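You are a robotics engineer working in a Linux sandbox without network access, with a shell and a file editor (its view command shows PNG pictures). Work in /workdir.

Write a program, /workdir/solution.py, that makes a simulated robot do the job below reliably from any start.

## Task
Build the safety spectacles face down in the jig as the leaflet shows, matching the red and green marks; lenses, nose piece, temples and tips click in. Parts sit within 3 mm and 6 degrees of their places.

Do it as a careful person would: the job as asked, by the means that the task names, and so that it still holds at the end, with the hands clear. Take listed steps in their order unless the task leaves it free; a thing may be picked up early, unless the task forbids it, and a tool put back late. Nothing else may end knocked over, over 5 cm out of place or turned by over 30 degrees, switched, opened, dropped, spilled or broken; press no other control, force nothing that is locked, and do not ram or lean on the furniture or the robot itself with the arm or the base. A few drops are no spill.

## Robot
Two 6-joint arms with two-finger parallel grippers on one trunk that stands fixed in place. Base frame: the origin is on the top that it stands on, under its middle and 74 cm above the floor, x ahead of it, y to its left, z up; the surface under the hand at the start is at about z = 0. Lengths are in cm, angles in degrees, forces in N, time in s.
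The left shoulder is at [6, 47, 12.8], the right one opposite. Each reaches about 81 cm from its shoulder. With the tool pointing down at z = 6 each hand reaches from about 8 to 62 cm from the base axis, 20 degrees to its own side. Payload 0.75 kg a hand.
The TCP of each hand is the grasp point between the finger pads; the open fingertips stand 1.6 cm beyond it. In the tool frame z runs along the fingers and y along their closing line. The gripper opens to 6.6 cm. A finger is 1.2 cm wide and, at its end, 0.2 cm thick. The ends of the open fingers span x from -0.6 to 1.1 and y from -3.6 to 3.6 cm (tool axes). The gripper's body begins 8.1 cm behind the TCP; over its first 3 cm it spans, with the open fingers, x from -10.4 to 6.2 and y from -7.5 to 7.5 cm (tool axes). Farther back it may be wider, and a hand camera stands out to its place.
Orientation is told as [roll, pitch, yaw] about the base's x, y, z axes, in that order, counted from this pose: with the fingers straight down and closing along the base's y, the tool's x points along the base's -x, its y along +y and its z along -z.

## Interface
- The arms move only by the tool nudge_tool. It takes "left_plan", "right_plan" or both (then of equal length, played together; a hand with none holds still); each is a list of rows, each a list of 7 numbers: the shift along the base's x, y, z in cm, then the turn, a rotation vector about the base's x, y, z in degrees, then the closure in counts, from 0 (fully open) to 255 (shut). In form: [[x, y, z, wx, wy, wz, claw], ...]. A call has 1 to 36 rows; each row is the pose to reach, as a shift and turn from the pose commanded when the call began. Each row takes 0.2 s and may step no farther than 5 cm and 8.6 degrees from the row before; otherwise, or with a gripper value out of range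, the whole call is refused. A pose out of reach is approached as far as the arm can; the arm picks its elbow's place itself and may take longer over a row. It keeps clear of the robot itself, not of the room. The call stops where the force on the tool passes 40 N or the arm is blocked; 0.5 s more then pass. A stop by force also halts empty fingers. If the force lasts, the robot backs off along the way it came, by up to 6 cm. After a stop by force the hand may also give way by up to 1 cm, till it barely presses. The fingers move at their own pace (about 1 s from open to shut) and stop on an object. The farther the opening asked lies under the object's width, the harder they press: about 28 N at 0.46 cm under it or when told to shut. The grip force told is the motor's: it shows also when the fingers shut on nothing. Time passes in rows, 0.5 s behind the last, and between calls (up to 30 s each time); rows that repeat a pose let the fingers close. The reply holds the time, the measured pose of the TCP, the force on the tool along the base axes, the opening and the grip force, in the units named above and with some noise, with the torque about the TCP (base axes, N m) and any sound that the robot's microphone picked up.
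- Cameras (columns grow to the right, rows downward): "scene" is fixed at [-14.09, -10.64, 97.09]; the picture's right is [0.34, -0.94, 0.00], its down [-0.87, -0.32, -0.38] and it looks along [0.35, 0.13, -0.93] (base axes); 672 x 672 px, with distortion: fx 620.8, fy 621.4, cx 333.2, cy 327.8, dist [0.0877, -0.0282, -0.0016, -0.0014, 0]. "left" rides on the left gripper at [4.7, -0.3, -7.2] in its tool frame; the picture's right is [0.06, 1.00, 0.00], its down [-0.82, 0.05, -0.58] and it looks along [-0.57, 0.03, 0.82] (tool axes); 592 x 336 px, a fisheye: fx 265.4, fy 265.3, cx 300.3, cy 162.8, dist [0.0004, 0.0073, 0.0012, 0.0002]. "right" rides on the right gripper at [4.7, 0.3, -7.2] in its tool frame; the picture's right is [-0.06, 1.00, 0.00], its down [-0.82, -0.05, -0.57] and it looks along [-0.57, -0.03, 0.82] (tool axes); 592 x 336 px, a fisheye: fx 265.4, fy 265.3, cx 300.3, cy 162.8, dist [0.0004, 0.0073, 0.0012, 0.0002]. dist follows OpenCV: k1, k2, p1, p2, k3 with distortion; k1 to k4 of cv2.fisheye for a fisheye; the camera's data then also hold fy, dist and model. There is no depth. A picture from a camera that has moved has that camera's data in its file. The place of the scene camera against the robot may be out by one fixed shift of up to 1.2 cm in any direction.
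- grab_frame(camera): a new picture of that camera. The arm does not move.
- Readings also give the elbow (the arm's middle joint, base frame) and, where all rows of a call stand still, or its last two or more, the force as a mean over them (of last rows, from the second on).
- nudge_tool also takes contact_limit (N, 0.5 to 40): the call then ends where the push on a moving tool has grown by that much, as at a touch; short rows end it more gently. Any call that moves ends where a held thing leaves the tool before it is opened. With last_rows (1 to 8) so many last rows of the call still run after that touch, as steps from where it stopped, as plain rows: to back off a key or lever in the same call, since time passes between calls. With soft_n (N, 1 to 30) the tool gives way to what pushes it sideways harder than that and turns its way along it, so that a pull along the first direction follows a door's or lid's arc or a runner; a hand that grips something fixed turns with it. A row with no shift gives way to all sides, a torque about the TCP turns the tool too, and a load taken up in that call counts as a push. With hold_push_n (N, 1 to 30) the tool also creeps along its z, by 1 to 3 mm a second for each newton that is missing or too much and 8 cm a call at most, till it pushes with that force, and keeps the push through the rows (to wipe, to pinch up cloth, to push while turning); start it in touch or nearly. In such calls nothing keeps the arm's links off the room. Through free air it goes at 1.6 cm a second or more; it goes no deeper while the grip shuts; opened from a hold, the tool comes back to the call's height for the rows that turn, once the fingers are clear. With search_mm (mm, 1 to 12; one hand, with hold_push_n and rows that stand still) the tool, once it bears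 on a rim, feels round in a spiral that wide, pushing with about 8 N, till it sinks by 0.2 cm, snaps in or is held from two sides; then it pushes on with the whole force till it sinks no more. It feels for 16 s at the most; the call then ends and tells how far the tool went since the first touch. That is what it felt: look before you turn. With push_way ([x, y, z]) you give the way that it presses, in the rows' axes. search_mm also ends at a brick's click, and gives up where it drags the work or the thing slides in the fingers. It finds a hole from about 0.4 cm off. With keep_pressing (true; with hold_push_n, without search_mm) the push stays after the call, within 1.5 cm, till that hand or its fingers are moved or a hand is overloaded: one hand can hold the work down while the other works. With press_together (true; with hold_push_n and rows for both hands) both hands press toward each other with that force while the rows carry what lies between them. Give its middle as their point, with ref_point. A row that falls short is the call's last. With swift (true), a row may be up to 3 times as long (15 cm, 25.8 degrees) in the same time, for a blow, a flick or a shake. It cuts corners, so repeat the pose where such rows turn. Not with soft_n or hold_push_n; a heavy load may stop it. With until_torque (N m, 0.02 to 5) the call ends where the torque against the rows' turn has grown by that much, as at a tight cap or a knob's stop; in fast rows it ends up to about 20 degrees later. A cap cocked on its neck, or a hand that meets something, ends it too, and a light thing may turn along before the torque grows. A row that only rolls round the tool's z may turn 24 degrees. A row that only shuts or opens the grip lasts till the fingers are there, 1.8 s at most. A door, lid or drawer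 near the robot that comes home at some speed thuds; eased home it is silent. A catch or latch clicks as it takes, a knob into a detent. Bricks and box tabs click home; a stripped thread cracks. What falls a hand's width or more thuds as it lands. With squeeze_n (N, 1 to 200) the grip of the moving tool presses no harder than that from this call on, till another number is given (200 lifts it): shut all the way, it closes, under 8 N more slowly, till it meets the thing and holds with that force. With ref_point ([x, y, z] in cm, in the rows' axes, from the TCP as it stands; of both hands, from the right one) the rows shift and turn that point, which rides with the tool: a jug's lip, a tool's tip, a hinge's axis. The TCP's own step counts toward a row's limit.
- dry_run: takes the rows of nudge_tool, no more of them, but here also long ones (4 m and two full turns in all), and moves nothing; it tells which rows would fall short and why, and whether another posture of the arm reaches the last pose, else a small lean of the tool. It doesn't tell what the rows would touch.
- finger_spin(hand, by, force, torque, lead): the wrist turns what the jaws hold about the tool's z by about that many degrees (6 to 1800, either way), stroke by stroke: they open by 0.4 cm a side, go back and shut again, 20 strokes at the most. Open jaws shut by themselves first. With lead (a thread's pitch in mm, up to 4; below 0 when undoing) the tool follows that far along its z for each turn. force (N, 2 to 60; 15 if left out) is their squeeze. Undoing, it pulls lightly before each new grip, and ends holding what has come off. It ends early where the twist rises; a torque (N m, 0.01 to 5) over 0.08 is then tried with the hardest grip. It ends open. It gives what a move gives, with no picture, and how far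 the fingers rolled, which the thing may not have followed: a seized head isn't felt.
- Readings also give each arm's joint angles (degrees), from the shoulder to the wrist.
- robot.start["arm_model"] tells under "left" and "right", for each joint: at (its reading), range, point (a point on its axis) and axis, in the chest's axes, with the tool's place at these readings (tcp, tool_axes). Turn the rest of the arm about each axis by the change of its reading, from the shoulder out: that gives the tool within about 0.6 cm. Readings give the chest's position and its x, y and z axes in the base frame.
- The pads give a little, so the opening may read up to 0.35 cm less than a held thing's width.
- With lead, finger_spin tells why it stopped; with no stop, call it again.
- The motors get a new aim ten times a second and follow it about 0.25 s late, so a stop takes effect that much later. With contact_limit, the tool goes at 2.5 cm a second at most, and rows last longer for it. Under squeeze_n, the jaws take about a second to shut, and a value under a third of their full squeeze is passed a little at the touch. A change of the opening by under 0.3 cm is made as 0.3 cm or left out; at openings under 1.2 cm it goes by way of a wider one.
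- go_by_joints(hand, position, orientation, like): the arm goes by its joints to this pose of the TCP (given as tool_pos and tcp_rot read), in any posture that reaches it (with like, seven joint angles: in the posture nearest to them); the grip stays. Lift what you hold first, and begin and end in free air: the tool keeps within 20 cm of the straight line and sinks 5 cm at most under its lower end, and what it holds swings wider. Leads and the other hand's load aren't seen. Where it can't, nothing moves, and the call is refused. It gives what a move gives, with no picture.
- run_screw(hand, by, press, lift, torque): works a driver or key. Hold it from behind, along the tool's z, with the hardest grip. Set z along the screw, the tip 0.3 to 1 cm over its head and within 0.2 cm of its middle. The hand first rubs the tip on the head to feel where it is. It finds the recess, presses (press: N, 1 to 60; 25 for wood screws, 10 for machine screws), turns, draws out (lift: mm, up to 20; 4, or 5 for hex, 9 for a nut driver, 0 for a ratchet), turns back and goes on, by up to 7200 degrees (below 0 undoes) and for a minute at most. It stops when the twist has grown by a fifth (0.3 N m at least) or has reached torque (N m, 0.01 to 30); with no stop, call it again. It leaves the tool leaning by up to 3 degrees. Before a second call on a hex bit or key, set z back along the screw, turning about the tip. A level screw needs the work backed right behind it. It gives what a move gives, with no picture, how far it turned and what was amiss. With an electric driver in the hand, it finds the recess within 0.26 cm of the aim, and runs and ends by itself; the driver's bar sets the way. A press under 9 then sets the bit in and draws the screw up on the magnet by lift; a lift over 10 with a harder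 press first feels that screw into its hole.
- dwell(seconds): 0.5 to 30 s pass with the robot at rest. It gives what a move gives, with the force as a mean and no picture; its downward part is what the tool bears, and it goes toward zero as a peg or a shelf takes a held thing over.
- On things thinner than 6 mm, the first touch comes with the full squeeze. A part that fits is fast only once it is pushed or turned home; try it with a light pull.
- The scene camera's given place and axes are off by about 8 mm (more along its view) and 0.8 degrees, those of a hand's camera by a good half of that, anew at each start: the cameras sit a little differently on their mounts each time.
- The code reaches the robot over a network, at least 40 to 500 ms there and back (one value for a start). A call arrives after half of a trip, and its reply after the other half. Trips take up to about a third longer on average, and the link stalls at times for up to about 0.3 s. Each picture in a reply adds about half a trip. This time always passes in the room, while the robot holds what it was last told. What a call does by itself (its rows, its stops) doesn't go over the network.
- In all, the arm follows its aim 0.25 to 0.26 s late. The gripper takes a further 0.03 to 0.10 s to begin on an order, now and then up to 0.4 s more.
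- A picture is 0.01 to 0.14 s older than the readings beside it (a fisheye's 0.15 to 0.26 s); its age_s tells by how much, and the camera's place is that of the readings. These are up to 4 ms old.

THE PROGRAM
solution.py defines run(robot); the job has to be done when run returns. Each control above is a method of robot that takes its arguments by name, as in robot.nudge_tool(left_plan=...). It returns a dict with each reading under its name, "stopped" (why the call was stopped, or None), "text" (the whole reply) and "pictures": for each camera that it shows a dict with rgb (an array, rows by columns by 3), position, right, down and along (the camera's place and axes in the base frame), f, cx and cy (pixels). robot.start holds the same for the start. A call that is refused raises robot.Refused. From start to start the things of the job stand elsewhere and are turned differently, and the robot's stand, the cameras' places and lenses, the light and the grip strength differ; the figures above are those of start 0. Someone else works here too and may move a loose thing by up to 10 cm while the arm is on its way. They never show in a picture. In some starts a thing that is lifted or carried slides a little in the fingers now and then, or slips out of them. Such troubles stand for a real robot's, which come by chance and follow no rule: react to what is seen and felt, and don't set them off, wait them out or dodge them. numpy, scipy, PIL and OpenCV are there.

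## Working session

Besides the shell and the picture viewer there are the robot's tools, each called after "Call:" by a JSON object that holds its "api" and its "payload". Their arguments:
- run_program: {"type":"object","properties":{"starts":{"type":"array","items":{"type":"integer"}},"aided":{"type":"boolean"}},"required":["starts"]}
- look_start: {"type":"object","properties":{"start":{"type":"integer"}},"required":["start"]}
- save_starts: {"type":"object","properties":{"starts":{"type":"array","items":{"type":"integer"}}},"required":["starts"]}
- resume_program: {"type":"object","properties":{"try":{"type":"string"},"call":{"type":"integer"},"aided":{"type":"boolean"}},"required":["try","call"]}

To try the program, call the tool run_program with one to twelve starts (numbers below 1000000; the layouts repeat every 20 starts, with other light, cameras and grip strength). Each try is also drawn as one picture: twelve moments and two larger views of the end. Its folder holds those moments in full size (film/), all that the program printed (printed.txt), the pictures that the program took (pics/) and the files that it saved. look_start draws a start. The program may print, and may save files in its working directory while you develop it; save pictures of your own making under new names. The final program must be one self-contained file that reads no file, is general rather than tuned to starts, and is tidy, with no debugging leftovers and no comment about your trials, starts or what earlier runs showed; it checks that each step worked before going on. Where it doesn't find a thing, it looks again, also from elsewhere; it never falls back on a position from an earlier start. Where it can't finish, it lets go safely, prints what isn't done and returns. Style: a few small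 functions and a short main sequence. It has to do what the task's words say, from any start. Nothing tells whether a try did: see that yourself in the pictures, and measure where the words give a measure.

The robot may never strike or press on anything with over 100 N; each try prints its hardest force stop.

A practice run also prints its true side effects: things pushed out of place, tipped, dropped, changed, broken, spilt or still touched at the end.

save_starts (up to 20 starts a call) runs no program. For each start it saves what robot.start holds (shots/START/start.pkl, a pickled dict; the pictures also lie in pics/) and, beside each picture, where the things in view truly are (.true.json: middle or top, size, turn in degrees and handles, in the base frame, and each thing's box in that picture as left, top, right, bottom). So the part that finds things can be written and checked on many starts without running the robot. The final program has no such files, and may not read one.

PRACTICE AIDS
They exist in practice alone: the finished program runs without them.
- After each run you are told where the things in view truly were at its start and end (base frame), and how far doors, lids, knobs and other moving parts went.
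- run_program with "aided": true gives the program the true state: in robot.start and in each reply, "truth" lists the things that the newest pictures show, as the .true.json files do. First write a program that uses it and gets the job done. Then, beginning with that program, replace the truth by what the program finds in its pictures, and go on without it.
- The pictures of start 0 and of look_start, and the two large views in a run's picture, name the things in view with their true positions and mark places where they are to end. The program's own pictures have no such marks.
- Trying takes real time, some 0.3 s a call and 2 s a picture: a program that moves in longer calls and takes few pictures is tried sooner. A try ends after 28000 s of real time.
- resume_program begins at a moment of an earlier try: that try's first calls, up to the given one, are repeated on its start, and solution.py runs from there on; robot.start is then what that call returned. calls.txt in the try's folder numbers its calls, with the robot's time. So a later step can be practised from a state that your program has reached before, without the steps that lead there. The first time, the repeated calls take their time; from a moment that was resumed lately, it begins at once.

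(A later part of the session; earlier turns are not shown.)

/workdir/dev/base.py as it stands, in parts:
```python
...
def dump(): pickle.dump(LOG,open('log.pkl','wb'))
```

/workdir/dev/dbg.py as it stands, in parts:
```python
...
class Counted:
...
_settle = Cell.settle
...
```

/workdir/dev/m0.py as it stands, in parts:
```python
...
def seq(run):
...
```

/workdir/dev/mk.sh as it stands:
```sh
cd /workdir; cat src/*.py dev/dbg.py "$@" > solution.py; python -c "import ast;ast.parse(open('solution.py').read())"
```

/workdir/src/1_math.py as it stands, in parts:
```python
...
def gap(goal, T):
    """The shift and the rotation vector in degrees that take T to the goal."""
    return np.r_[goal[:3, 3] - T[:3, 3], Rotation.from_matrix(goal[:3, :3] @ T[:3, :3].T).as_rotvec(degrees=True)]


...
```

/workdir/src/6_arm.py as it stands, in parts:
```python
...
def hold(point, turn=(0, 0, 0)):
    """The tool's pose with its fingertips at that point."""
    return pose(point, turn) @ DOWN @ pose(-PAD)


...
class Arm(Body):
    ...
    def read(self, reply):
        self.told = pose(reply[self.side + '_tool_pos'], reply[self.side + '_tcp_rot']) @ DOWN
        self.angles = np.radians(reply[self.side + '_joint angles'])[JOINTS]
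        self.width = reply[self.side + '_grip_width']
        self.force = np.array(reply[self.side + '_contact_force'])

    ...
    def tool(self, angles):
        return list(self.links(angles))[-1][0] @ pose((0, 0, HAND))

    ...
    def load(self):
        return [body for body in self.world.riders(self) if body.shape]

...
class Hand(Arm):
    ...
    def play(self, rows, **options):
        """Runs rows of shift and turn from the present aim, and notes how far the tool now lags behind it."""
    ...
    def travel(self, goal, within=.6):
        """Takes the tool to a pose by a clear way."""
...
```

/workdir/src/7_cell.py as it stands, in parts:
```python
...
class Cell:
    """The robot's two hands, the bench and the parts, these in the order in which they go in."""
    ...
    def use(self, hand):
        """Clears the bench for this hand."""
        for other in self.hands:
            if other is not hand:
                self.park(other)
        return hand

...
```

```bash
cd /workdir; sed -n 135,226p runs/023_start0/log.txt | cut -c1-210; python - <<'E'
import pickle
C=pickle.load(open('runs/023_start0/calls.pkl','rb'))
print(C[490])
E
```

```text
 336   507 MARK greshi0
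 343   530    look 60 r 0.9s ben:0.81 fra:0.76 nospie:0.40 greshi:0.84 redshi:0.34  |greshi moved [ 0.11  0.07 -0.35 -0.08  0.35 -0.58]
 347   534    look 61 r 0.7s ben:0.89 fra:0.76 nospie:0.54 greshi:0.83 redshi:0.52  |greshi moved [-0.02  0.04  0.11  0.08 -0.07  0.16]
 348   536    go True 1 [ 0.01  0.02 -0.02 -0.2  -0.35  0.23] [ 0. -1.  3.]
 353   540    look 62 r 2.4s ben:0.91 fra:0.73 nospie:0.16 gretem:0.92 greshi:0.51  |greshi moved [-0.01 -0.02 -0.01  0.36  0.17 -0.16] |gretem moved [-0.09  0.04  0.22 -0.04 -0.14  0.27]
 353   540   take greshi [ -3.34 -15.36   0.65   0.31  -0.02   1.14] inhand [-0.01 -0.    0.05  0.   -0.2   0.08] grip right direct w4.02 open 5.4 [ -1.4   0.2   0.6   0.  -40.   90. ]
 359   554    look 63 r 1.4s ben:0.99 fra:0.77 gretem:0.85 greshi:0.52  |greshi moved [-0.02 -0.02  0.01  0.07  0.18 -0.2 ] |gretem moved [-0.07  0.01 -0.12 -0.05  0.05 -0.28]
 365   561   sink True r w3.95 F [-1. -2.  1.] lead [ 0.32  0.06 -0.89] [-0.14 -0.05 11.2  -0.36  0.18  0.1 ]
 366   561    look 64 r 1.8s ben:0.98 fra:0.67 gretem:0.81 greshi:0.57  |greshi moved [ 0.01 -0.04  0.02  0.05 -0.46  0.8 ] |gretem moved [  0.06   0.37  -0.67  -1.35   0.26 -12.18]
 375   571   sink True r w3.95 F [-0.  2.  1.] lead [ 0.26 -0.03 -1.04] [ 0.04 -0.02 10.7   0.07 -0.05  0.17]
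 379   574   sink True r w3.95 F [-0.  1.  3.] lead [-0.14  0.1  -0.57] [-0.07  0.04  9.97  0.17 -0.11  0.23]
 395   587   sink True r w3.95 F [1. 1. 3.] lead [-0.18  0.03 -0.69] [-0.06  0.02  2.33  0.03 -0.2   0.16]
 395   587   thread True r w3.95 F [1. 1. 3.] lead [-0.18  0.03 -0.69] greshi [-0.06  0.02  2.33  0.03 -0.2   0.16]
 400   592   let_go r w5.46 F [ 1.  1. -4.] lead [0.04 0.25 0.61] greshi [-0.11 -0.09  2.17  0.14 -0.11  0.24] gretem [  0.13   0.32  -0.54  -1.5   -0.14 -13.78]
 401   592    look 65 r 2.4s ben:0.93 fra:0.73 greshi:0.22  |fra moved [ 0.15 -0.12  0.54  1.84 -3.41 -2.38] |greshi moved [-0.2  -0.48  0.65  3.92 -2.21 -0.34]
 401   592 END greshi True [-0.   -0.   -0.   -0.    0.01  0.  ] frame [ 0.2  -0.03  0.45  1.63 -2.62 -2.5 ]
 401   592 MARK fra2
 408   619    look 66 l 1.2s ben:0.99 fra:0.70 grelen:0.45 greshi:0.22  |fra moved [ 0.02  0.01 -0.35  0.73 -0.14 -0.  ]
 413   623    look 67 l 1.0s ben:0.99 fra:0.69 grelen:0.44 greshi:0.05  |fra moved [-0.01 -0.04  0.18 -0.05  0.02 -0.02]
 416   627    go True 3 [ 0.03 -0.05  0.06  0.23 -0.07 -0.3 ] [-1.  2. -1.]
 421   631    look 68 l 1.6s ben:0.97 fra:0.59 grelen:0.37 greshi:0.33  |fra moved [-0.09  0.04 -0.15 -0.51  0.97  0.91] |ben moved [ 0.    0.04  0.16 -0.06 -0.07 -0.03]
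 421   631   take fra [ 0.12 -0.07  3.03  2.53 -1.5  -1.37] inhand [-0.1   0.01 -0.06 -0.36  0.35  0.88] grip left direct w4.80 open 5.5 [  0.   -3.3   0.3   0.  -20.  -90. ]
 424   635    look 69 l 1.7s ben:0.97 fra:0.57 grelen:0.35 greshi:0.19  |fra moved [-0.   -0.   -0.01 -0.01  0.14  0.02] |ben moved [-0.05  0.08 -0.22  0.17  0.09  0.01]
 429   641   sink True l w4.65 F [0. 2. 1.] lead [-0.33 -0.13 -1.28] [ 0.02  0.18  1.45  0.27  0.22 -0.05]
 430   641    look 70 l 1.6s ben:0.93 fra:0.62 grelen:0.35 greshi:0.35  |fra moved [ 0.   -0.   -0.01 -0.02 -0.05 -0.  ] |ben moved [ 0.01 -0.05 -0.04 -0.    0.02 -0.01]
 432   644   sink True l w4.65 F [-2.  5. -0.] lead [-0.54 -0.3  -1.07] [ 0.14  0.12  0.98  0.54 -0.03  0.01]
 439   650   sink False l w4.62 F [3. 2. 5.] lead [-0.49  0.2  -1.17] [ 0.09  0.02  0.24  0.13 -0.37 -0.23]
 444   655   let_go l w5.52 F [-1.  0. -3.] lead [0.07 0.19 0.59] fra [ 0.04 -0.12  0.16 -0.18 -0.46 -0.12]
 445   655    look 71 l 1.9s ben:1.00 fra:0.69 grelen:0.45 greshi:0.06  |fra moved [-0.08  0.16  0.1   0.72  1.19  0.01]
 445   655 END fra True [-0.07  0.03  0.09  0.6   0.67 -0.12] frame [-0.07  0.03  0.09  0.6   0.67 -0.12]
 445   655 MARK redshi0
 453   684    look 72 r 0.8s ben:0.79 fra:0.71 greshi:0.07 redshi:0.85  |redshi moved [ 0.03 -0.02 -0.15 -0.19  0.42 -0.11]
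 457   687    look 73 r 1.6s ben:0.82 fra:0.62 greshi:0.12 redshi:0.56  |redshi moved [ 0.1   0.11  0.24  0.44 -0.37  0.08]
 459   691    go True 2 [-0.07 -0.03 -0.03  0.15  0.01 -0.31] [-2. -2.  1.]
 464   695    look 74 r 2.5s ben:0.89 redtem:0.93 greshi:0.24 redshi:0.27  |redshi moved [-0.01 -0.06  0.05 -0.11 -0.03  0.02] |redtem moved [-0.05 -0.13 -0.01 -0.39 -0.08  0.  ]
 464   695   take redshi [ -3.37 -24.63   0.35   0.24  -0.42  -0.29] inhand [-0.18 -0.01  0.08 -0.16 -0.21 -0.5 ] grip right direct w4.02 open 5.4 [ -1.4   0.2   0.6   0.  -40.   90. ]
 473   716    look 75 r 0.9s ben:1.00 redtem:1.00 redshi:0.28  |redshi moved [ 0.   -0.   -0.01 -0.02  0.01  0.07] |redtem moved [-0.19  0.61 -0.73  0.96  0.45 -6.12]
 480   723   sink False r w3.98 F [-1. -2. -1.] lead [-0.11  0.12 -0.97] [ 0.15  0.07 12.27  0.94  0.17 -0.01]
 481   723    look 76 r 0.7s ben:1.00 redtem:0.85 redshi:0.44  |redshi moved [-0.02 -0.03 -0.12  1.21  0.65 -0.33] |redtem moved [ 0.05 -0.03  0.04  0.12  0.17 -0.77]
 498   738   sink False r w3.98 F [-2. -4.  6.] lead [-0.03  0.02 -2.29] [-0.02  0.1  10.87  0.37  0.02  0.03]
 501   741   sink False r w3.98 F [-0. -1. 12.] lead [ 0.02 -0.33 -1.8 ] [ 0.01  0.15 10.87  0.58 -0.19  0.04]
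 501   741   thread False r w3.98 F [-0. -1. 12.] lead [ 0.02 -0.33 -1.8 ] redshi [ 0.01  0.15 10.87  0.58 -0.19  0.04]
 506   744    look 77 r 0.6s ben:0.98 redtem:0.81 redshi:0.39  |redshi moved [-0.    0.   -0.    0.    0.01 -0.01] |redtem moved [ 0.07  0.06 -0.03 -0.19 -0.03 -0.39]
 516   754   sink True r w3.98 F [-1. -1.  2.] lead [ 0.13  0.24 -1.64] [ 0.02  0.02 11.27  0.17 -0.06 -0.08]
 517   754    look 78 r 0.6s ben:0.99 redtem:0.81 redshi:0.24  |redshi moved [-0.   -0.    0.   -0.01  0.03  0.01] |redtem moved [ 0.03 -0.02 -0.07 -0.45  0.01 -0.75]
 521   758   sink True r w3.98 F [-2. -4.  0.] lead [ 0.03  0.36 -1.5 ] [-0.    0.01 10.57 -0.16 -0.11  0.05]
 525   761   sink True r w3.98 F [1. 2. 2.] lead [-0.13 -0.1  -0.82] [ 0.05  0.07  9.96  0.25 -0.   -0.35]
 529   764   sink False r w3.98 F [ 1.  1. 11.] lead [-0.1  -0.29 -2.1 ] [-0.05  0.18  9.25  0.87 -0.33  0.27]
 529   764   thread False r w3.98 F [ 1.  1. 11.] lead [-0.1  -0.29 -2.1 ] redshi [-0.05  0.18  9.25  0.87 -0.33  0.27]
 535   768    look 79 r 0.6s ben:1.00 redtem:0.86 redshi:0.51  |redshi moved [ 0.   -0.06 -0.01  0.1  -0.37 -0.26] |redtem moved [-0.03 -0.11 -0.06  0.2  -0.19 -0.54]
 546   778   sink False r w3.98 F [-2. -2. -2.] lead [ 0.23  0.33 -0.98] [ 0.   -0.1  11.39  0.12  0.11  0.05]
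 547   778    look 80 r 0.6s ben:1.00 redtem:0.73 redshi:0.57  |redshi moved [-0.01  0.02  0.    1.1   0.12 -0.88] |redtem moved [-0.02  0.05  0.09  0.05  0.   -0.69]
 555   785   sink True r w3.98 F [1. 4. 2.] lead [ 0.34  0.14 -1.26] [-0.    0.13 10.38 -0.02 -0.02  0.01]
 557   787   sink True r w3.98 F [1. 4. 2.] lead [ 0.07  0.05 -0.09] [-0.01  0.03  9.97 -0.02  0.06 -0.02]
 561   790   sink False r w3.98 F [0. 0. 6.] lead [-0.2  -0.05 -1.33] [ 0.03  0.13  9.22  0.81 -0.16 -0.01]
 561   790   thread False r w3.98 F [0. 0. 6.] lead [-0.2  -0.05 -1.33] redshi [ 0.03  0.13  9.22  0.81 -0.16 -0.01]
 568   796    look 81 r 0.6s ben:1.00 redtem:0.91 redshi:0.42  |redshi moved [ 0.   -0.   -0.    0.08 -0.02 -0.04] |redtem moved [-0.07  0.05  0.01  0.19  0.14 -0.04]
 576   803   sink True r w3.98 F [0. 1. 3.] lead [ 0.17 -0.04 -1.88] [-0.15 -0.03 11.18  0.25  0.17  0.36]
 577   803    look 82 r 0.6s ben:0.98 redtem:0.82 redshi:0.49  |redshi moved [ 0.   -0.02 -0.   -0.01 -0.11 -0.12] |redtem moved [ 0.07 -0.01 -0.06 -0.1  -0.03 -0.26]
 587   812   sink False r w3.98 F [ 0. -1. 11.] lead [ 0.07 -0.19 -3.12] [-0.   -0.07 10.96  0.17 -0.09 -0.03]
 590   814   sink False r w3.98 F [ 0.  2. 12.] lead [ 0.07  0.02 -1.59] [-0.02 -0.05 10.96  0.34  0.16  0.06]
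 590   814   thread False r w3.98 F [ 0.  2. 12.] lead [ 0.07  0.02 -1.59] redshi [-0.02 -0.05 10.96  0.34  0.16  0.06]
 594   817    look 83 r 0.6s ben:1.00 redtem:0.73 redshi:0.68  |redshi moved [ 0.   -0.01  0.02  1.44 -0.16 -0.82] |redtem moved [ 0.03  0.17  0.1   0.32 -0.11 -0.35]
 595   819   sink True r w3.98 F [-3. -7. -2.] lead [-0.06  0.01 -0.09] [ 0.09  0.08 11.07 -0.78  0.28 -0.31]
 596   819    look 84 r 0.6s ben:0.98 redtem:0.73 redshi:0.47  |redshi moved [ 0.   -0.01 -0.    0.26 -0.04 -0.08] |redtem moved [-0.07 -0.12 -0.24 -0.39  0.06 -0.02]
 599   822   sink True r w3.98 F [2. 6. 2.] lead [-0.13 -0.18  0.23] [ 0.09  0.02 10.5  -0.32  0.02  0.03]
 601   824   sink True r w3.98 F [2. 4. 2.] lead [-0.05 -0.11  0.65] [ 0.03  0.05  9.98 -0.03  0.14 -0.08]
 604   826   sink False r w3.98 F [1. 1. 8.] lead [-0.16 -0.15 -0.24] [-0.02  0.07  9.39  0.73 -0.41  0.38]
 604   826   thread False r w3.98 F [1. 1. 8.] lead [-0.16 -0.15 -0.24] redshi [-0.02  0.07  9.39  0.73 -0.41  0.38]
 609   830    look 85 r 0.6s ben:1.00 redtem:0.79 redshi:0.54  |redshi moved [ 0.   -0.02  0.    0.3  -0.07 -0.05] |redtem moved [ 0.2   0.05  0.15  0.28 -0.16 -0.49]
 619   839   sink False r w3.98 F [1. 1. 1.] lead [ 0.23  0.19 -0.92] [-0.04 -0.03 11.64  0.41  0.    0.03]
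 620   839    look 86 r 0.6s ben:1.00 redtem:0.84 redshi:0.51  |redshi moved [ 0.   -0.01  0.01  0.23 -0.04 -0.01] |redtem moved [-0.14 -0.02 -0.07 -0.18  0.08 -0.38]
 629   847   sink True r w3.98 F [0. 2. 2.] lead [ 0.18  0.04 -1.16] [-0.02  0.1  10.63  0.13  0.05 -0.22]
 634   852   sink True r w3.98 F [0. 2. 2.] lead [ 0.13 -0.05 -0.84] [-0.08 -0.03 10.02  0.02  0.05  0.1 ]
 637   854   sink False r w3.98 F [ 2.  4. 12.] lead [-0.15 -0.16 -1.65] [ 0.04  0.22  9.34  1.17 -0.23 -0.15]
 637   854   thread False r w3.98 F [ 2.  4. 12.] lead [-0.15 -0.16 -1.65] redshi [ 0.04  0.22  9.34  1.17 -0.23 -0.15]
 641   857    look 87 r 0.6s ben:1.00 redtem:0.75 redshi:0.54  |redshi moved [ 0.   -0.01  0.01  0.39 -0.1   0.01] |redtem moved [ 0.02  0.02  0.06  0.18  0.03 -0.21]
 647   862   sink True r w3.98 F [2. 6. 1.] lead [-0.03 -0.    0.29] [ 0.05  0.06 11.29  0.16 -0.28 -0.15]
 648   862    look 88 r 0.6s ben:1.00 redtem:0.87 redshi:0.54  |redshi moved [ 0.   -0.01  0.01  0.43 -0.02 -0.02] |redtem moved [-0.01 -0.04 -0.07 -0.23 -0.08 -0.63]
 652   866   sink False r w3.98 F [-3. -5. -0.] lead [ 0.03  0.26 -1.02] [-0.    0.14 12.08  0.72 -0.16 -0.12]
 664   876   sink True r w3.98 F [1. 2. 2.] lead [ 0.14 -0.02 -0.93] [ 0.03  0.13  9.85  0.22 -0.19  0.02]
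 667   879   sink False r w3.98 F [ 2.  4. 11.] lead [-0.01 -0.29 -1.94] [-0.03  0.31  9.35  1.02 -0.03  0.23]
 667   879   thread False r w3.98 F [ 2.  4. 11.] lead [-0.01 -0.29 -1.94] redshi [-0.03  0.31  9.35  1.02 -0.03  0.23]
 671   882    look 89 r 0.6s ben:0.99 redtem:0.77 redshi:0.50  |redshi moved [ 0.   -0.01  0.01  0.29 -0.06  0.02] |redtem moved [-0.   -0.02  0.09  0.18  0.08 -0.13]
 679   889   sink False r w3.98 F [ 0. -1.  1.] lead [-0.11  0.43 -0.8 ] [ 0.08 -0.26 11.95  0.22 -0.11 -0.11]
 680   889    look 90 r 0.8s ben:0.98 redtem:0.72 redshi:0.51  |redshi moved [ 0.   -0.01  0.01  0.35 -0.05 -0.04] |redtem moved [ 0.03  0.18  0.01  0.22 -0.07 -0.27]
 695   902   sink False r w3.95 F [ 4.  7. 11.] lead [-0.16  0.06 -2.02] [ 0.05  0.03 10.94  0.73  0.11  0.08]
 698   905   sink False r w3.95 F [2. 1. 8.] lead [-0.21  0.11 -1.33] [ 0.07 -0.23 10.94  0.17 -0.35  0.17]
 698   905   thread False r w3.95 F [2. 1. 8.] lead [-0.21  0.11 -1.33] redshi [ 0.07 -0.23 10.94  0.17 -0.35  0.17]
 700   907 TROUBLE red side shield it does not go in
 700   907 END redshi False [ 0.12 -0.75 11.26 -1.55 -0.11 -0.32] frame [-0.06  0.05  0.06 -0.07  0.61 -0.97]
 700   907 MARK redshi1
(491, 'nudge_tool', {'right_plan': [[-0.05353281052414544, -0.017784550271971254, -0.15, -0.03842387247469362, 0.0567837787133792, 0.09511188672753298, 255]]}, {'stopped': None, 'time_s': 732.4, 'left_tool_pos': [27.14, 43.14, 25.15], 'left_tcp_rot': [-2.8, 0.3, -18.6], 'left_contact_force': [0.9, 0.1, 0.1], 'left_wrist_torque': [-0.01, 0.01, 0.0], 'left_grip_width': 5.52, 'left_finger_force': 0.0, 'left_joint angles': [7.8, -26.6, 0.0, 111.3, 2.7, 96.1, -10.6], 'left_elbow': [-1.98, 48.09, 42.31], 'right_tool_pos': [25.92, 9.6, 17.24], 'right_tcp_rot': [-1.6, -40.6, 86.1], 'right_contact_force':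 [0.9, 0.7, 1.0], 'right_wrist_torque': [-0.11, 0.03, 0.04], 'right_grip_width': 3.98, 'right_finger_force': 28.1, 'right_joint angles': [67.1, 24.5, 0.0, 75.6, 16.1, 41.6, -26.8], 'right_elbow': [13.0, -30.51, 37.61], "right joints allow a turn about the tool's z of": [200.0, -140.0], 'chest position': [-0.02, 0.02, 12.8], 'chest axes': [[1.0, 0.0, 0.0], [0.0, 1.0, 0.0], [0.0, 0.0, 1.0]]}, {})
```

```bash
cd /workdir; python dev/m0.py 023_start0 right 470 510 | cut -c1-220; python dev/m0.py 023_start0 left 470 510 | cut -c1-220
```

```text
470 1 cmd [0.21 0.02 0.95] got [-0.13  0.03  0.42] da [-0.25 -0.36 -1.    0.01  0.75  0.  ] dq [-0.    0.02 -0.88  0.12  1.16  0.08] a-q [-0.13 -1.52  0.89  0.13 -0.42 -0.38]
471 1 cmd [0.3  0.02 0.51] got [ 0.17 -0.01  0.21] da [-0.11 -0.35 -0.14 -0.47 -0.5  -0.12] dq [-0.04 -0.07 -0.29 -0.53  0.09 -0.03] a-q [-0.2  -1.81  1.04  0.2  -1.   -0.46]
472 1 cmd [-0.05 -0.07  0.02] got [0.15 0.2  0.09] da [-0.06 -0.31  0.6   0.5  -0.49 -0.06] dq [-0.14  0.05  0.14  0.72 -0.93 -0.31] a-q [-0.13 -2.17  1.5  -0.03 -0.56 -0.21]
474 2 cmd [-0.31  0.45 -1.01] got [-0.09  0.27 -0.93] da [ 2.16 -0.58  3.3  -5.42 -6.21  9.57] dq [ 2.02 -0.86  3.55 -6.05 -6.33  9.72] a-q [ 0.01 -1.89  1.26  0.6  -0.44 -0.36]
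475 1 cmd [-0.11  0.04 -0.2 ] got [-0.22  0.01 -0.03] da [-0.11  0.2   0.04  1.03  0.14 -0.65] dq [-0.02 -0.08  0.26  1.07 -0.03 -0.34] a-q [-0.08 -1.6   1.04  0.56 -0.27 -0.67]
476 1 cmd [ 0.02  0.03 -0.2 ] got [-0.11 -0.11 -0.08] da [-0.1   0.26 -0.1   0.4   0.13 -0.47] dq [-0.06 -0.   -0.02  0.34  0.59 -0.68] a-q [-0.12 -1.34  0.96  0.62 -0.73 -0.46]
477 1 cmd [ 0.09  0.1  -0.2 ] got [0.   0.01 0.04] da [-0.06  0.28 -0.02  0.22 -0.31 -0.1 ] dq [-0.01 -0.04  0.03  0.07 -0.08 -0.06] a-q [-0.17 -1.02  0.91  0.77 -0.96 -0.5 ]
478 1 cmd [ 0.09  0.09 -0.2 ] got [0.06 0.12 0.22] da [-0.06  0.3  -0.07  0.16 -0.22 -0.05] dq [-0.01  0.05 -0.38  0.03  0.02  0.12] a-q [-0.21 -0.77  1.22  0.9  -1.2  -0.67]
479 1 cmd [ 0.05  0.02 -0.2 ] got [0.05 0.09 0.14] da [-0.05  0.22 -0.03  0.06 -0.01 -0.  ] dq [ 0.05 -0.07  0.02 -0.13 -0.45  0.23] a-q [-0.31 -0.49  1.18  1.09 -0.76 -0.9 ]
480 1 cmd [ 0.02 -0.04 -0.2 ] got [ 0.21 -0.05  0.06] da [-0.08  0.22 -0.15  0.08  0.39 -0.07] dq [-0.45  0.02 -0.02  1.16  0.07 -0.99] a-q [ 0.06 -0.29  1.05  0.   -0.44  0.02]
482 1 cmd [-0.08 -0.01 -0.15] got [-0.01 -0.21 -0.18] da [ 0.4   0.4  -0.92 -2.07  1.28  1.85] dq [ 0.39  0.06 -0.37 -2.58  1.01  2.19] a-q [ 0.06  0.06  0.5   0.51 -0.17 -0.32]
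483 1 cmd [-0.06  0.13 -0.15] got [0.02 0.   0.15] da [ 0.12  0.45 -0.6  -0.28  0.52  0.33] dq [-0.02 -0.03 -0.24 -0.07  0.27  0.08] a-q [ 0.21  0.54  0.14  0.29  0.08 -0.07]
484 1 cmd [-0.07  0.13 -0.15] got [-0.24  0.15 -0.18] da [ 0.14  0.44 -0.6  -0.27  0.52  0.33] dq [ 0.3   0.47 -0.67 -0.37  0.76  0.44] a-q [ 0.05  0.51  0.21  0.39 -0.16 -0.18]
485 1 cmd [ 0.07  0.04 -0.15] got [-0.01  0.06 -0.2 ] da [-0.04  0.2  -0.05  0.02 -0.11 -0.03] dq [-0.01  0.3  -0.17  0.13  0.14 -0.2 ] a-q [ 0.01  0.42  0.34  0.29 -0.41 -0.01]
486 1 cmd [ 0.07  0.01 -0.15] got [-0.01  0.06  0.04] da [-0.04  0.06  0.22  0.02 -0.39 -0.  ] dq [ 0.05  0.03 -0.09 -0.08 -0.08  0.19] a-q [-0.08  0.45  0.65  0.39 -0.72 -0.21]
487 1 cmd [ 0.08 -0.03 -0.15] got [ 0.08  0.07 -0.09] da [-0.07  0.04  0.24  0.05 -0.31 -0.09] dq [-0.06  0.13  0.05  0.2  -0.34 -0.07] a-q [-0.09  0.35  0.85  0.23 -0.68 -0.23]
488 1 cmd [ 0.03 -0.07 -0.15] got [ 0.09  0.04 -0.04] da [-0.03 -0.03  0.29 -0.05 -0.19 -0.09] dq [-0.07  0.    0.21  0.2  -0.5  -0.46] a-q [-0.05  0.32  0.93 -0.01 -0.37  0.15]
489 1 cmd [-0.02 -0.1  -0.15] got [ 0.07 -0.12 -0.36] da [ 0.01 -0.02  0.21 -0.17  0.07  0.19] dq [ 0.    0.03  0.52 -0.39 -0.37  0.48] a-q [-0.04  0.26  0.62  0.21  0.06 -0.15]
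490 1 cmd [-0.06 -0.03 -0.15] got [-0.01 -0.01 -0.07] da [ 0.01  0.04  0.19  0.18 -0.07 -0.26] dq [-0.01  0.05  0.    0.05  0.06 -0.13] a-q [-0.02  0.25  0.8   0.35 -0.07 -0.28]
491 1 cmd [-0.05 -0.02 -0.15] got [-0.01  0.01 -0.03] da [ 0.01  0.02  0.23  0.18 -0.17 -0.21] dq [ 0.02  0.02  0.02  0.   -0.05  0.  ] a-q [-0.02  0.25  1.01  0.53 -0.19 -0.49]
492 1 cmd [-0.05 -0.02 -0.15] got [-0.18 -0.05 -0.13] da [ 0.01  0.02  0.24  0.19 -0.17 -0.23] dq [ 0.04 -0.07  0.31  0.46  0.01 -0.44] a-q [-0.06  0.33  0.94  0.25 -0.36 -0.28]
493 1 cmd [ 0.06  0.01 -0.15] got [ 0.09 -0.02 -0.16] da [-0.02  0.09  0.16 -0.04 -0.31 -0.02] dq [-0.02  0.04  0.25 -0.21 -0.38  0.01] a-q [-0.06  0.38  0.86  0.41 -0.29 -0.31]
494 1 cmd [ 0.01  0.02 -0.15] got [-0.01  0.01  0.  ] da [-0.01  0.1   0.14  0.13 -0.23 -0.09] dq [-0.04  0.04 -0.06  0.2   0.09 -0.33] a-q [-0.04  0.45  1.05  0.34 -0.61 -0.07]
495 1 cmd [ 0.02  0.01 -0.15] got [0.01 0.02 0.  ] da [ 0.01  0.08  0.17  0.   -0.28  0.11] dq [ 0.01 -0.01  0.06 -0.01 -0.17  0.09] a-q [-0.04  0.54  1.16  0.36 -0.72 -0.06]
496 1 cmd [ 0.01  0.   -0.15] got [0.04 0.07 0.01] da [ 0.    0.09  0.13  0.01 -0.18  0.06] dq [ 0.01  0.01  0.1   0.06 -0.43  0.1 ] a-q [-0.04  0.62  1.19  0.3  -0.48 -0.1 ]
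497 1 cmd [-0.01 -0.04 -0.15] got [0.01 0.03 0.  ] da [-0.    0.08  0.07 -0.04  0.08  0.01] dq [ 0.03  0.    0.05 -0.08 -0.19  0.08] a-q [-0.08  0.7   1.21  0.35 -0.21 -0.17]
498 1 cmd [-0.02 -0.06 -0.15] got [-0.04 -0.02  0.  ] da [-0.02  0.08  0.04  0.01  0.19 -0.04] dq [-0.03  0.02 -0.07  0.21  0.25 -0.18] a-q [-0.07  0.76  1.32  0.14 -0.26 -0.03]
499 1 cmd [-0.   -0.04 -0.2 ] got [0.01 0.01 0.  ] da [ 0.01  0.1   0.13 -0.1  -0.03  0.04] dq [ 0.03  0.   -0.01 -0.17 -0.05  0.15] a-q [-0.09  0.86  1.46  0.21 -0.24 -0.14]
500 1 cmd [-0.01 -0.05 -0.2 ] got [0.03 0.02 0.  ] da [-0.01  0.1   0.14  0.   -0.   -0.05] dq [-0.03 -0.03  0.14  0.16 -0.29 -0.24] a-q [-0.07  0.99  1.46  0.04  0.05  0.05]
501 1 cmd [-0.02 -0.06 -0.2 ] got [-0.01  0.01 -0.01] da [ 0.01  0.12  0.05 -0.1   0.17  0.1 ] dq [ 0.03  0.01  0.01 -0.07 -0.04 -0.01] a-q [-0.1   1.1   1.51  0.01  0.26  0.15]
502 1 cmd [-0.01  0.29  1.62] got [-0.01 -0.02  0.01] da [ 0.12 -1.16 -0.37  0.25 -0.66 -0.36] dq [-0.   -0.   -0.06 -0.05  0.16 -0.11] a-q [ 0.02 -0.06  1.19  0.3  -0.55 -0.1 ]
503 2 cmd [-0.03 -0.13  2.24] got [-0.06 -0.19  0.47] da [ 0.   -1.26 -2.2  -1.09  2.94  1.33] dq [ 0.03 -0.06 -1.3  -0.98  2.36  1.12] a-q [-0.   -1.25  0.29  0.2   0.03  0.1 ]
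504 1 cmd [0.08 0.07 1.02] got [-0.06  0.11  0.64] da [-0.17 -0.38 -1.06  0.33  0.83  0.43] dq [ 0.03 -0.04 -1.14 -0.07  1.13  0.91] a-q [-0.21 -1.59  0.37  0.59 -0.27 -0.38]
505 1 cmd [ 0.07 -0.15  0.04] got [0.07 0.13 0.15] da [-0.13 -0.37  0.63  0.21 -0.49 -0.66] dq [-0.01 -0.   -0.06  0.13 -0.45 -0.38] a-q [-0.33 -1.96  1.07  0.68 -0.31 -0.66]
507 1 cmd [-0.01  0.08 -1.57] got [ 0.19 -0.09 -0.37] da [ 0.32  1.14  0.64 -1.02 -0.73  0.92] dq [-0.    0.01  0.67 -0.66 -0.82  0.35] a-q [-0.01 -0.83  1.04  0.32 -0.21 -0.09]
508 1 cmd [-0.06  0.03 -0.2 ] got [-0.06 -0.1  -0.28] da [ 0.01  0.13  0.16  0.28 -0.16 -0.18] dq [ 0.03 -0.1   0.66  0.07 -0.46 -0.13] a-q [-0.03 -0.6   0.53  0.53  0.08 -0.14]
509 1 cmd [-0.02  0.09 -0.2 ] got [-0.03  0.04  0.02] da [-0.01  0.25 -0.01  0.33 -0.17 -0.22] dq [ 0.03  0.01 -0.01  0.08 -0.08  0.04] a-q [-0.07 -0.36  0.54  0.77 -0.01 -0.4 ]
510 1 cmd [-0.    0.06 -0.2 ] got [-0.11  0.09  0.07] da [-0.03  0.24 -0.02  0.27 -0.1  -0.23] dq [ 0.03  0.03 -0.11  0.44  0.01  0.1 ] a-q [-0.13 -0.15  0.63  0.6  -0.12 -0.73]
```

```bash
cd /workdir; cat dev/plot.py; cat > dev/m1.py <<'E'
exec(open('/workdir/dev/m0.py').read().split("if __name__")[0])
R=seq(sys.argv[1])[sys.argv[2]]; lo,hi=int(sys.argv[3]),int(sys.argv[4])
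R=[r for r in R if lo<=r['n']<=hi]
W=1500;H=150
im=np.full((6*H,W,3),255,np.uint8)
for j in range(6):
    e=np.degrees([r['a'][j]-r['q'][j] for r in R]); pre=np.degrees([r['a'][j]-r['q0'][j] for r in R]); m=np.median(e)
    Y=lambda v:int(j*H+H/2-np.clip((v-m)*45,-H/2,H/2))
    for v in np.arange(-4,4,.5): cv2.line(im,(0,Y(v)),(W,Y(v)),(225,225,225) if v else (120,120,120),1)
    X=lambda i:int(i*W/len(R))
    for i in range(len(R)):
        if i: cv2.line(im,(X(i-.5),Y(e[i-1])),(X(i),Y(pre[i])),(200,120,0),1)
        cv2.line(im,(X(i),Y(pre[i])),(X(i+.5),Y(e[i])),(0,0,255),1); cv2.circle(im,(X(i+.5),Y(e[i])),2,(0,0,0),-1)
    cv2.line(im,(0,j*H),(W,j*H),(0,0,0),1)
cv2.imwrite('/tmp/a.png',im)
E
python dev/m1.py 023_start0 right 470 600
```

```text
import numpy as np,cv2
COL=[(200,0,0),(0,140,0),(0,0,220),(160,0,160),(0,150,200),(120,120,0),(0,0,0)]
def panel(series,w=400,h=260,title='',line=True):
    im=np.full((h,w,3),255,np.uint8)
    X=np.concatenate([np.asarray(s[0],float) for s in series]);Y=np.concatenate([np.asarray(s[1],float) for s in series])
    x0,x1,y0,y1=np.nanmin(X),np.nanmax(X),np.nanmin(Y),np.nanmax(Y); x1+=1e-9;y1+=1e-9
    f=lambda x,y:np.c_[45+(np.asarray(x)-x0)/(x1-x0)*(w-55),h-20-(np.asarray(y)-y0)/(y1-y0)*(h-40)]
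    for v in np.linspace(y0,y1,5):
        y=int(f([x0],[v])[0,1]); cv2.line(im,(45,y),(w,y),(225,)*3); cv2.putText(im,'%.2f'%v,(0,y+4),0,0.38,(0,0,0))
    for v in np.linspace(x0,x1,5):
        x=int(f([v],[y0])[0,0]); cv2.line(im,(x,20),(x,h-20),(225,)*3); cv2.putText(im,'%.2f'%v,(x-25,h-5),0,0.38,(0,0,0))
    for k,s in enumerate(series):
        P=f(s[0],s[1]); P=P[np.isfinite(P).all(1)].astype(np.int32)
        if line: cv2.polylines(im,[P],False,COL[k%7],1,cv2.LINE_AA)
        for p in P: cv2.circle(im,tuple(int(v) for v in p),2,COL[k%7],-1)
    cv2.putText(im,title,(50,13),0,0.45,(0,0,0))
    return im
def grid(ims,cols,out):
    while len(ims)%cols: ims.append(np.full_like(ims[0],255))
    cv2.imwrite(out,np.vstack([np.hstack(ims[i:i+cols]) for i in range(0,len(ims),cols)]))
```

View /tmp/a.png

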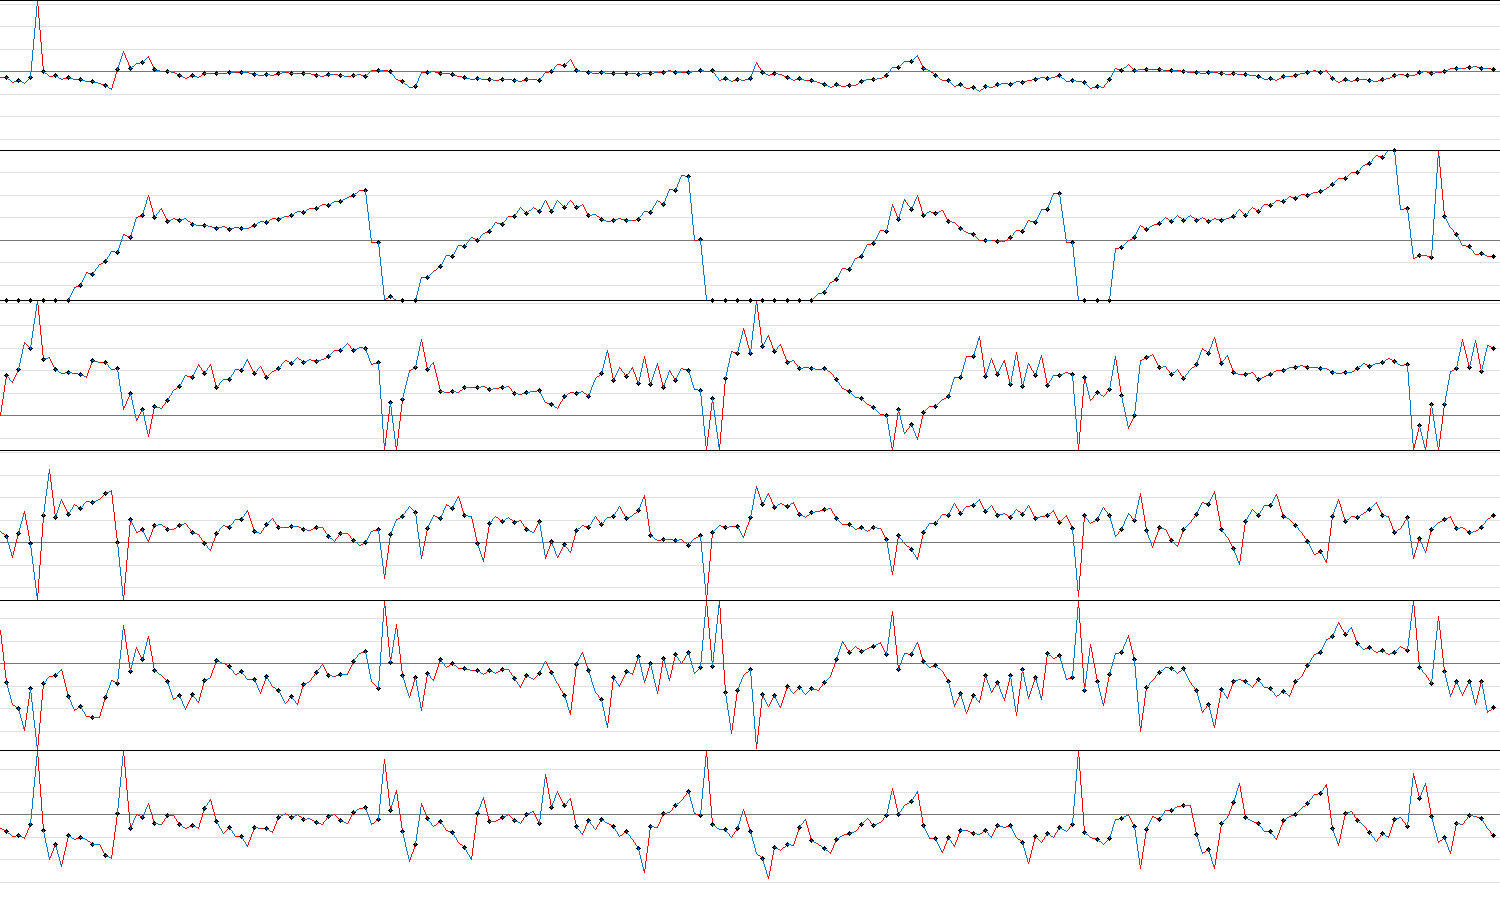

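```bash
cd /workdir; cat > dev/p1.py <<'E'

def run(robot):
    robot = Counted(robot); c = Cell(robot); _settle(c); h = c.hands[1]; c.use(h)
    rng = np.random.default_rng(1); out = []
    def jmove(tag, *ds):
        q = h.qa; T = h.tool(q)
        h.play([gap(h.tool(q + np.radians(d)), T) for d in ds]); h.qa = q + np.radians(ds[-1])
        out.append((tag, np.array(ds), h.qa.copy(), h.angles.copy(), h.told.copy(), h.force.copy()))
    try:
        h.travel(hold((26, 5, 20), (0, -45, 90)))
        h.qa = h.angles.copy(); E = np.eye(6)
        jmove('zero', np.zeros(6))
        for j, A in enumerate((1., 3., 2., 2., 2., 2.)):
            e = E[j]
            if j < 5:
                for sgn in (1, -1):
                    for k in range(9): jmove('stair%d' % j, sgn * e * A / (8 if j != 1 else 7))
                    jmove('centre%d' % j, -sgn * e * A * .4)
            for sgn in (1, -1):
                for k in range(4):
                    d = rng.uniform(-.2, .2)
                    jmove('back%d' % j, -sgn * A * e, -sgn * A * e, d * e)
            if j < 5:
                for k in range(5):
                    d = rng.uniform(-.2, .2)
                    jmove('ramp%d' % j, -A * e, -A * e, (d - .6 * A) * e, (d - .3 * A) * e, d * e)
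                for k in range(5):
                    d = rng.uniform(-.2, .2)
                    jmove('ring%d' % j, *[(d + A * s) * e for s in (.8, -.7, .6, -.5, .4, -.3, .2, -.1, 0)])
        A = np.array((1., 2.5, 1.6, 1.6, 1.6, 1.6))
        for k in range(10):
            d = rng.uniform(-.2, .2, 6)
            jmove('allring', *[(d + A * s) for s in (.8, -.7, .6, -.5, .4, -.3, .2, -.1, 0)])
        for k in range(10):
            d = rng.uniform(-.2, .2, 6)
            jmove('allback', -A, -A, d)
            if k % 2:
                for i in range(4): jmove('down', .4 * E[1])
                jmove('up', -1.6 * E[1])
    finally:
        _pk.dump((dict(robot.start), out), open('p1.pkl', 'wb'))
E
sh dev/mk.sh dev/p1.py
```

```text
(no output)
```

Call:
{"api": "run_program", "payload": {"starts": [0,5], "aided": true}}

```text
start 0: the program crashed; ended at 264 s after 204 calls; force stops 0; side effects: none; picture: runs/024_start0/film.png
truly, at the start (base frame, cm): frame front middle [22.5, 27.0, 3.0], turned -90.0 degrees; side shield middle [22.1, -15.5, 3.2], turned -90.0 degrees; side shield middle [22.1, -20.5, 3.2], turned -90.0 degrees; red-dot lens middle [32.0, 32.0, 2.8], turned -90.0 degrees; red-band temple middle [31.0, -15.5, 6.2], turned -90.0 degrees; ear tip middle [29.9, -25.5, 4.0], turned -90.0 degrees; green-dot lens middle [32.2, 22.0, 2.8], turned -92.0 degrees; green-band temple middle [31.0, -20.5, 6.2], turned -90.0 degrees; ear tip middle [29.9, -30.5, 4.0], turned -90.0 degrees; nose piece middle [30.6, -38.3, 0.8], turned 94.0 degrees; leaflet middle [51.0, -10.6, 13.3], turned -93.0 degrees; steel test ball middle [44.0, 29.0, 1.2], turned -90.0 degrees
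truly, at the end (base frame, cm): frame front middle [22.5, 27.0, 3.0], turned -90.0 degrees; side shield middle [22.1, -15.5, 3.2], turned -90.0 degrees; side shield middle [22.1, -20.5, 3.2], turned -90.0 degrees; red-dot lens middle [32.0, 32.0, 2.8], turned -90.0 degrees; red-band temple middle [31.0, -15.5, 6.2], turned -90.0 degrees; ear tip middle [29.9, -25.5, 4.0], turned -90.0 degrees; green-dot lens middle [32.2, 22.0, 2.8], turned -92.0 degrees; green-band temple middle [31.0, -20.5, 6.2], turned -90.0 degrees; ear tip middle [29.9, -30.5, 4.0], turned -90.0 degrees; nose piece middle [30.6, -38.3, 0.8], turned 94.0 degrees; leaflet middle [51.0, -10.6, 13.3], turned -93.0 degrees; steel test ball middle [44.0, 29.0, 1.2], turned -90.0 degrees
Traceback (most recent call last):
  File "solution.py", line 1467, in run
    jmove('allring', *[(d + A * s) for s in (.8, -.7, .6, -.5, .4, -.3, .2, -.1, 0)])
    ~~~~~^^^^^^^^^^^^^^^^^^^^^^^^^^^^^^^^^^^^^^^^^^^^^^^^^^^^^^^^^^^^^^^^^^^^^^^^^^^^
  File "solution.py", line 1441, in jmove
    h.play([gap(h.tool(q + np.radians(d)), T) for d in ds]); h.qa = q + np.radians(ds[-1])
    ~~~~~~^^^^^^^^^^^^^^^^^^^^^^^^^^^^^^^^^^^^^^^^^^^^^^^^^
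  File "solution.py", line 835, in play
    reply = self.listen(self.robot.nudge_tool(**{self.side + '_plan': plan}, **options))
                        ~~~~~~~~~~~~~~~~~~~~~^^^^^^^^^^^^^^^^^^^^^^^^^^^^^^^^^^^^^^^^^^
  File "solution.py", line 1362, in call
    r = getattr(s.robot, k)(**kw); NOW[0] += 1; NOW[1] = r.get('time_s', NOW[1])
Refused: row 2 steps farther than a row can; nothing moved

start 5: the program crashed; ended at 252 s after 205 calls; force stops 0; side effects: none; picture: runs/024_start5/film.png
truly, at the start (base frame, cm): frame front middle [17.5, 32.0, 3.0], turned -90.0 degrees; side shield middle [17.1, -10.5, 3.2], turned -90.0 degrees; side shield middle [17.1, -15.5, 3.2], turned -90.0 degrees; red-dot lens middle [27.0, 36.3, 2.8], turned -89.0 degrees; red-band temple middle [26.0, -10.5, 6.2], turned -90.0 degrees; ear tip middle [24.9, -20.5, 4.0], turned -90.0 degrees; green-dot lens middle [27.2, 28.4, 2.7], turned -84.0 degrees; green-band temple middle [26.0, -15.5, 6.2], turned -90.0 degrees; ear tip middle [24.9, -25.5, 4.0], turned -90.0 degrees; nose piece middle [15.4, -4.2, 1.2], turned -42.0 degrees; leaflet middle [47.4, 3.4, 13.3], turned -103.0 degrees; steel test ball middle [39.0, 34.0, 1.2], turned -90.0 degrees
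truly, at the end (base frame, cm): frame front middle [17.5, 32.0, 3.0], turned -90.0 degrees; side shield middle [17.1, -10.5, 3.2], turned -90.0 degrees; side shield middle [17.1, -15.5, 3.2], turned -90.0 degrees; red-dot lens middle [27.0, 36.3, 2.8], turned -89.0 degrees; red-band temple middle [26.0, -10.5, 6.2], turned -90.0 degrees; ear tip middle [24.9, -20.5, 4.0], turned -90.0 degrees; green-dot lens middle [27.2, 28.4, 2.7], turned -84.0 degrees; green-band temple middle [26.0, -15.5, 6.2], turned -90.0 degrees; ear tip middle [24.9, -25.5, 4.0], turned -90.0 degrees; nose piece middle [15.4, -4.2, 1.2], turned -42.0 degrees; leaflet middle [47.4, 3.4, 13.3], turned -103.0 degrees; steel test ball middle [39.0, 34.0, 1.2], turned -90.0 degrees
Traceback (most recent call last):
  File "solution.py", line 1467, in run
    jmove('allring', *[(d + A * s) for s in (.8, -.7, .6, -.5, .4, -.3, .2, -.1, 0)])
    ~~~~~^^^^^^^^^^^^^^^^^^^^^^^^^^^^^^^^^^^^^^^^^^^^^^^^^^^^^^^^^^^^^^^^^^^^^^^^^^^^
  File "solution.py", line 1441, in jmove
    h.play([gap(h.tool(q + np.radians(d)), T) for d in ds]); h.qa = q + np.radians(ds[-1])
    ~~~~~~^^^^^^^^^^^^^^^^^^^^^^^^^^^^^^^^^^^^^^^^^^^^^^^^^
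  File "solution.py", line 835, in play
    reply = self.listen(self.robot.nudge_tool(**{self.side + '_plan': plan}, **options))
                        ~~~~~~~~~~~~~~~~~~~~~^^^^^^^^^^^^^^^^^^^^^^^^^^^^^^^^^^^^^^^^^^
  File "solution.py", line 1362, in call
    r = getattr(s.robot, k)(**kw); NOW[0] += 1; NOW[1] = r.get('time_s', NOW[1])
Refused: row 2 steps farther than a row can; nothing moved
```

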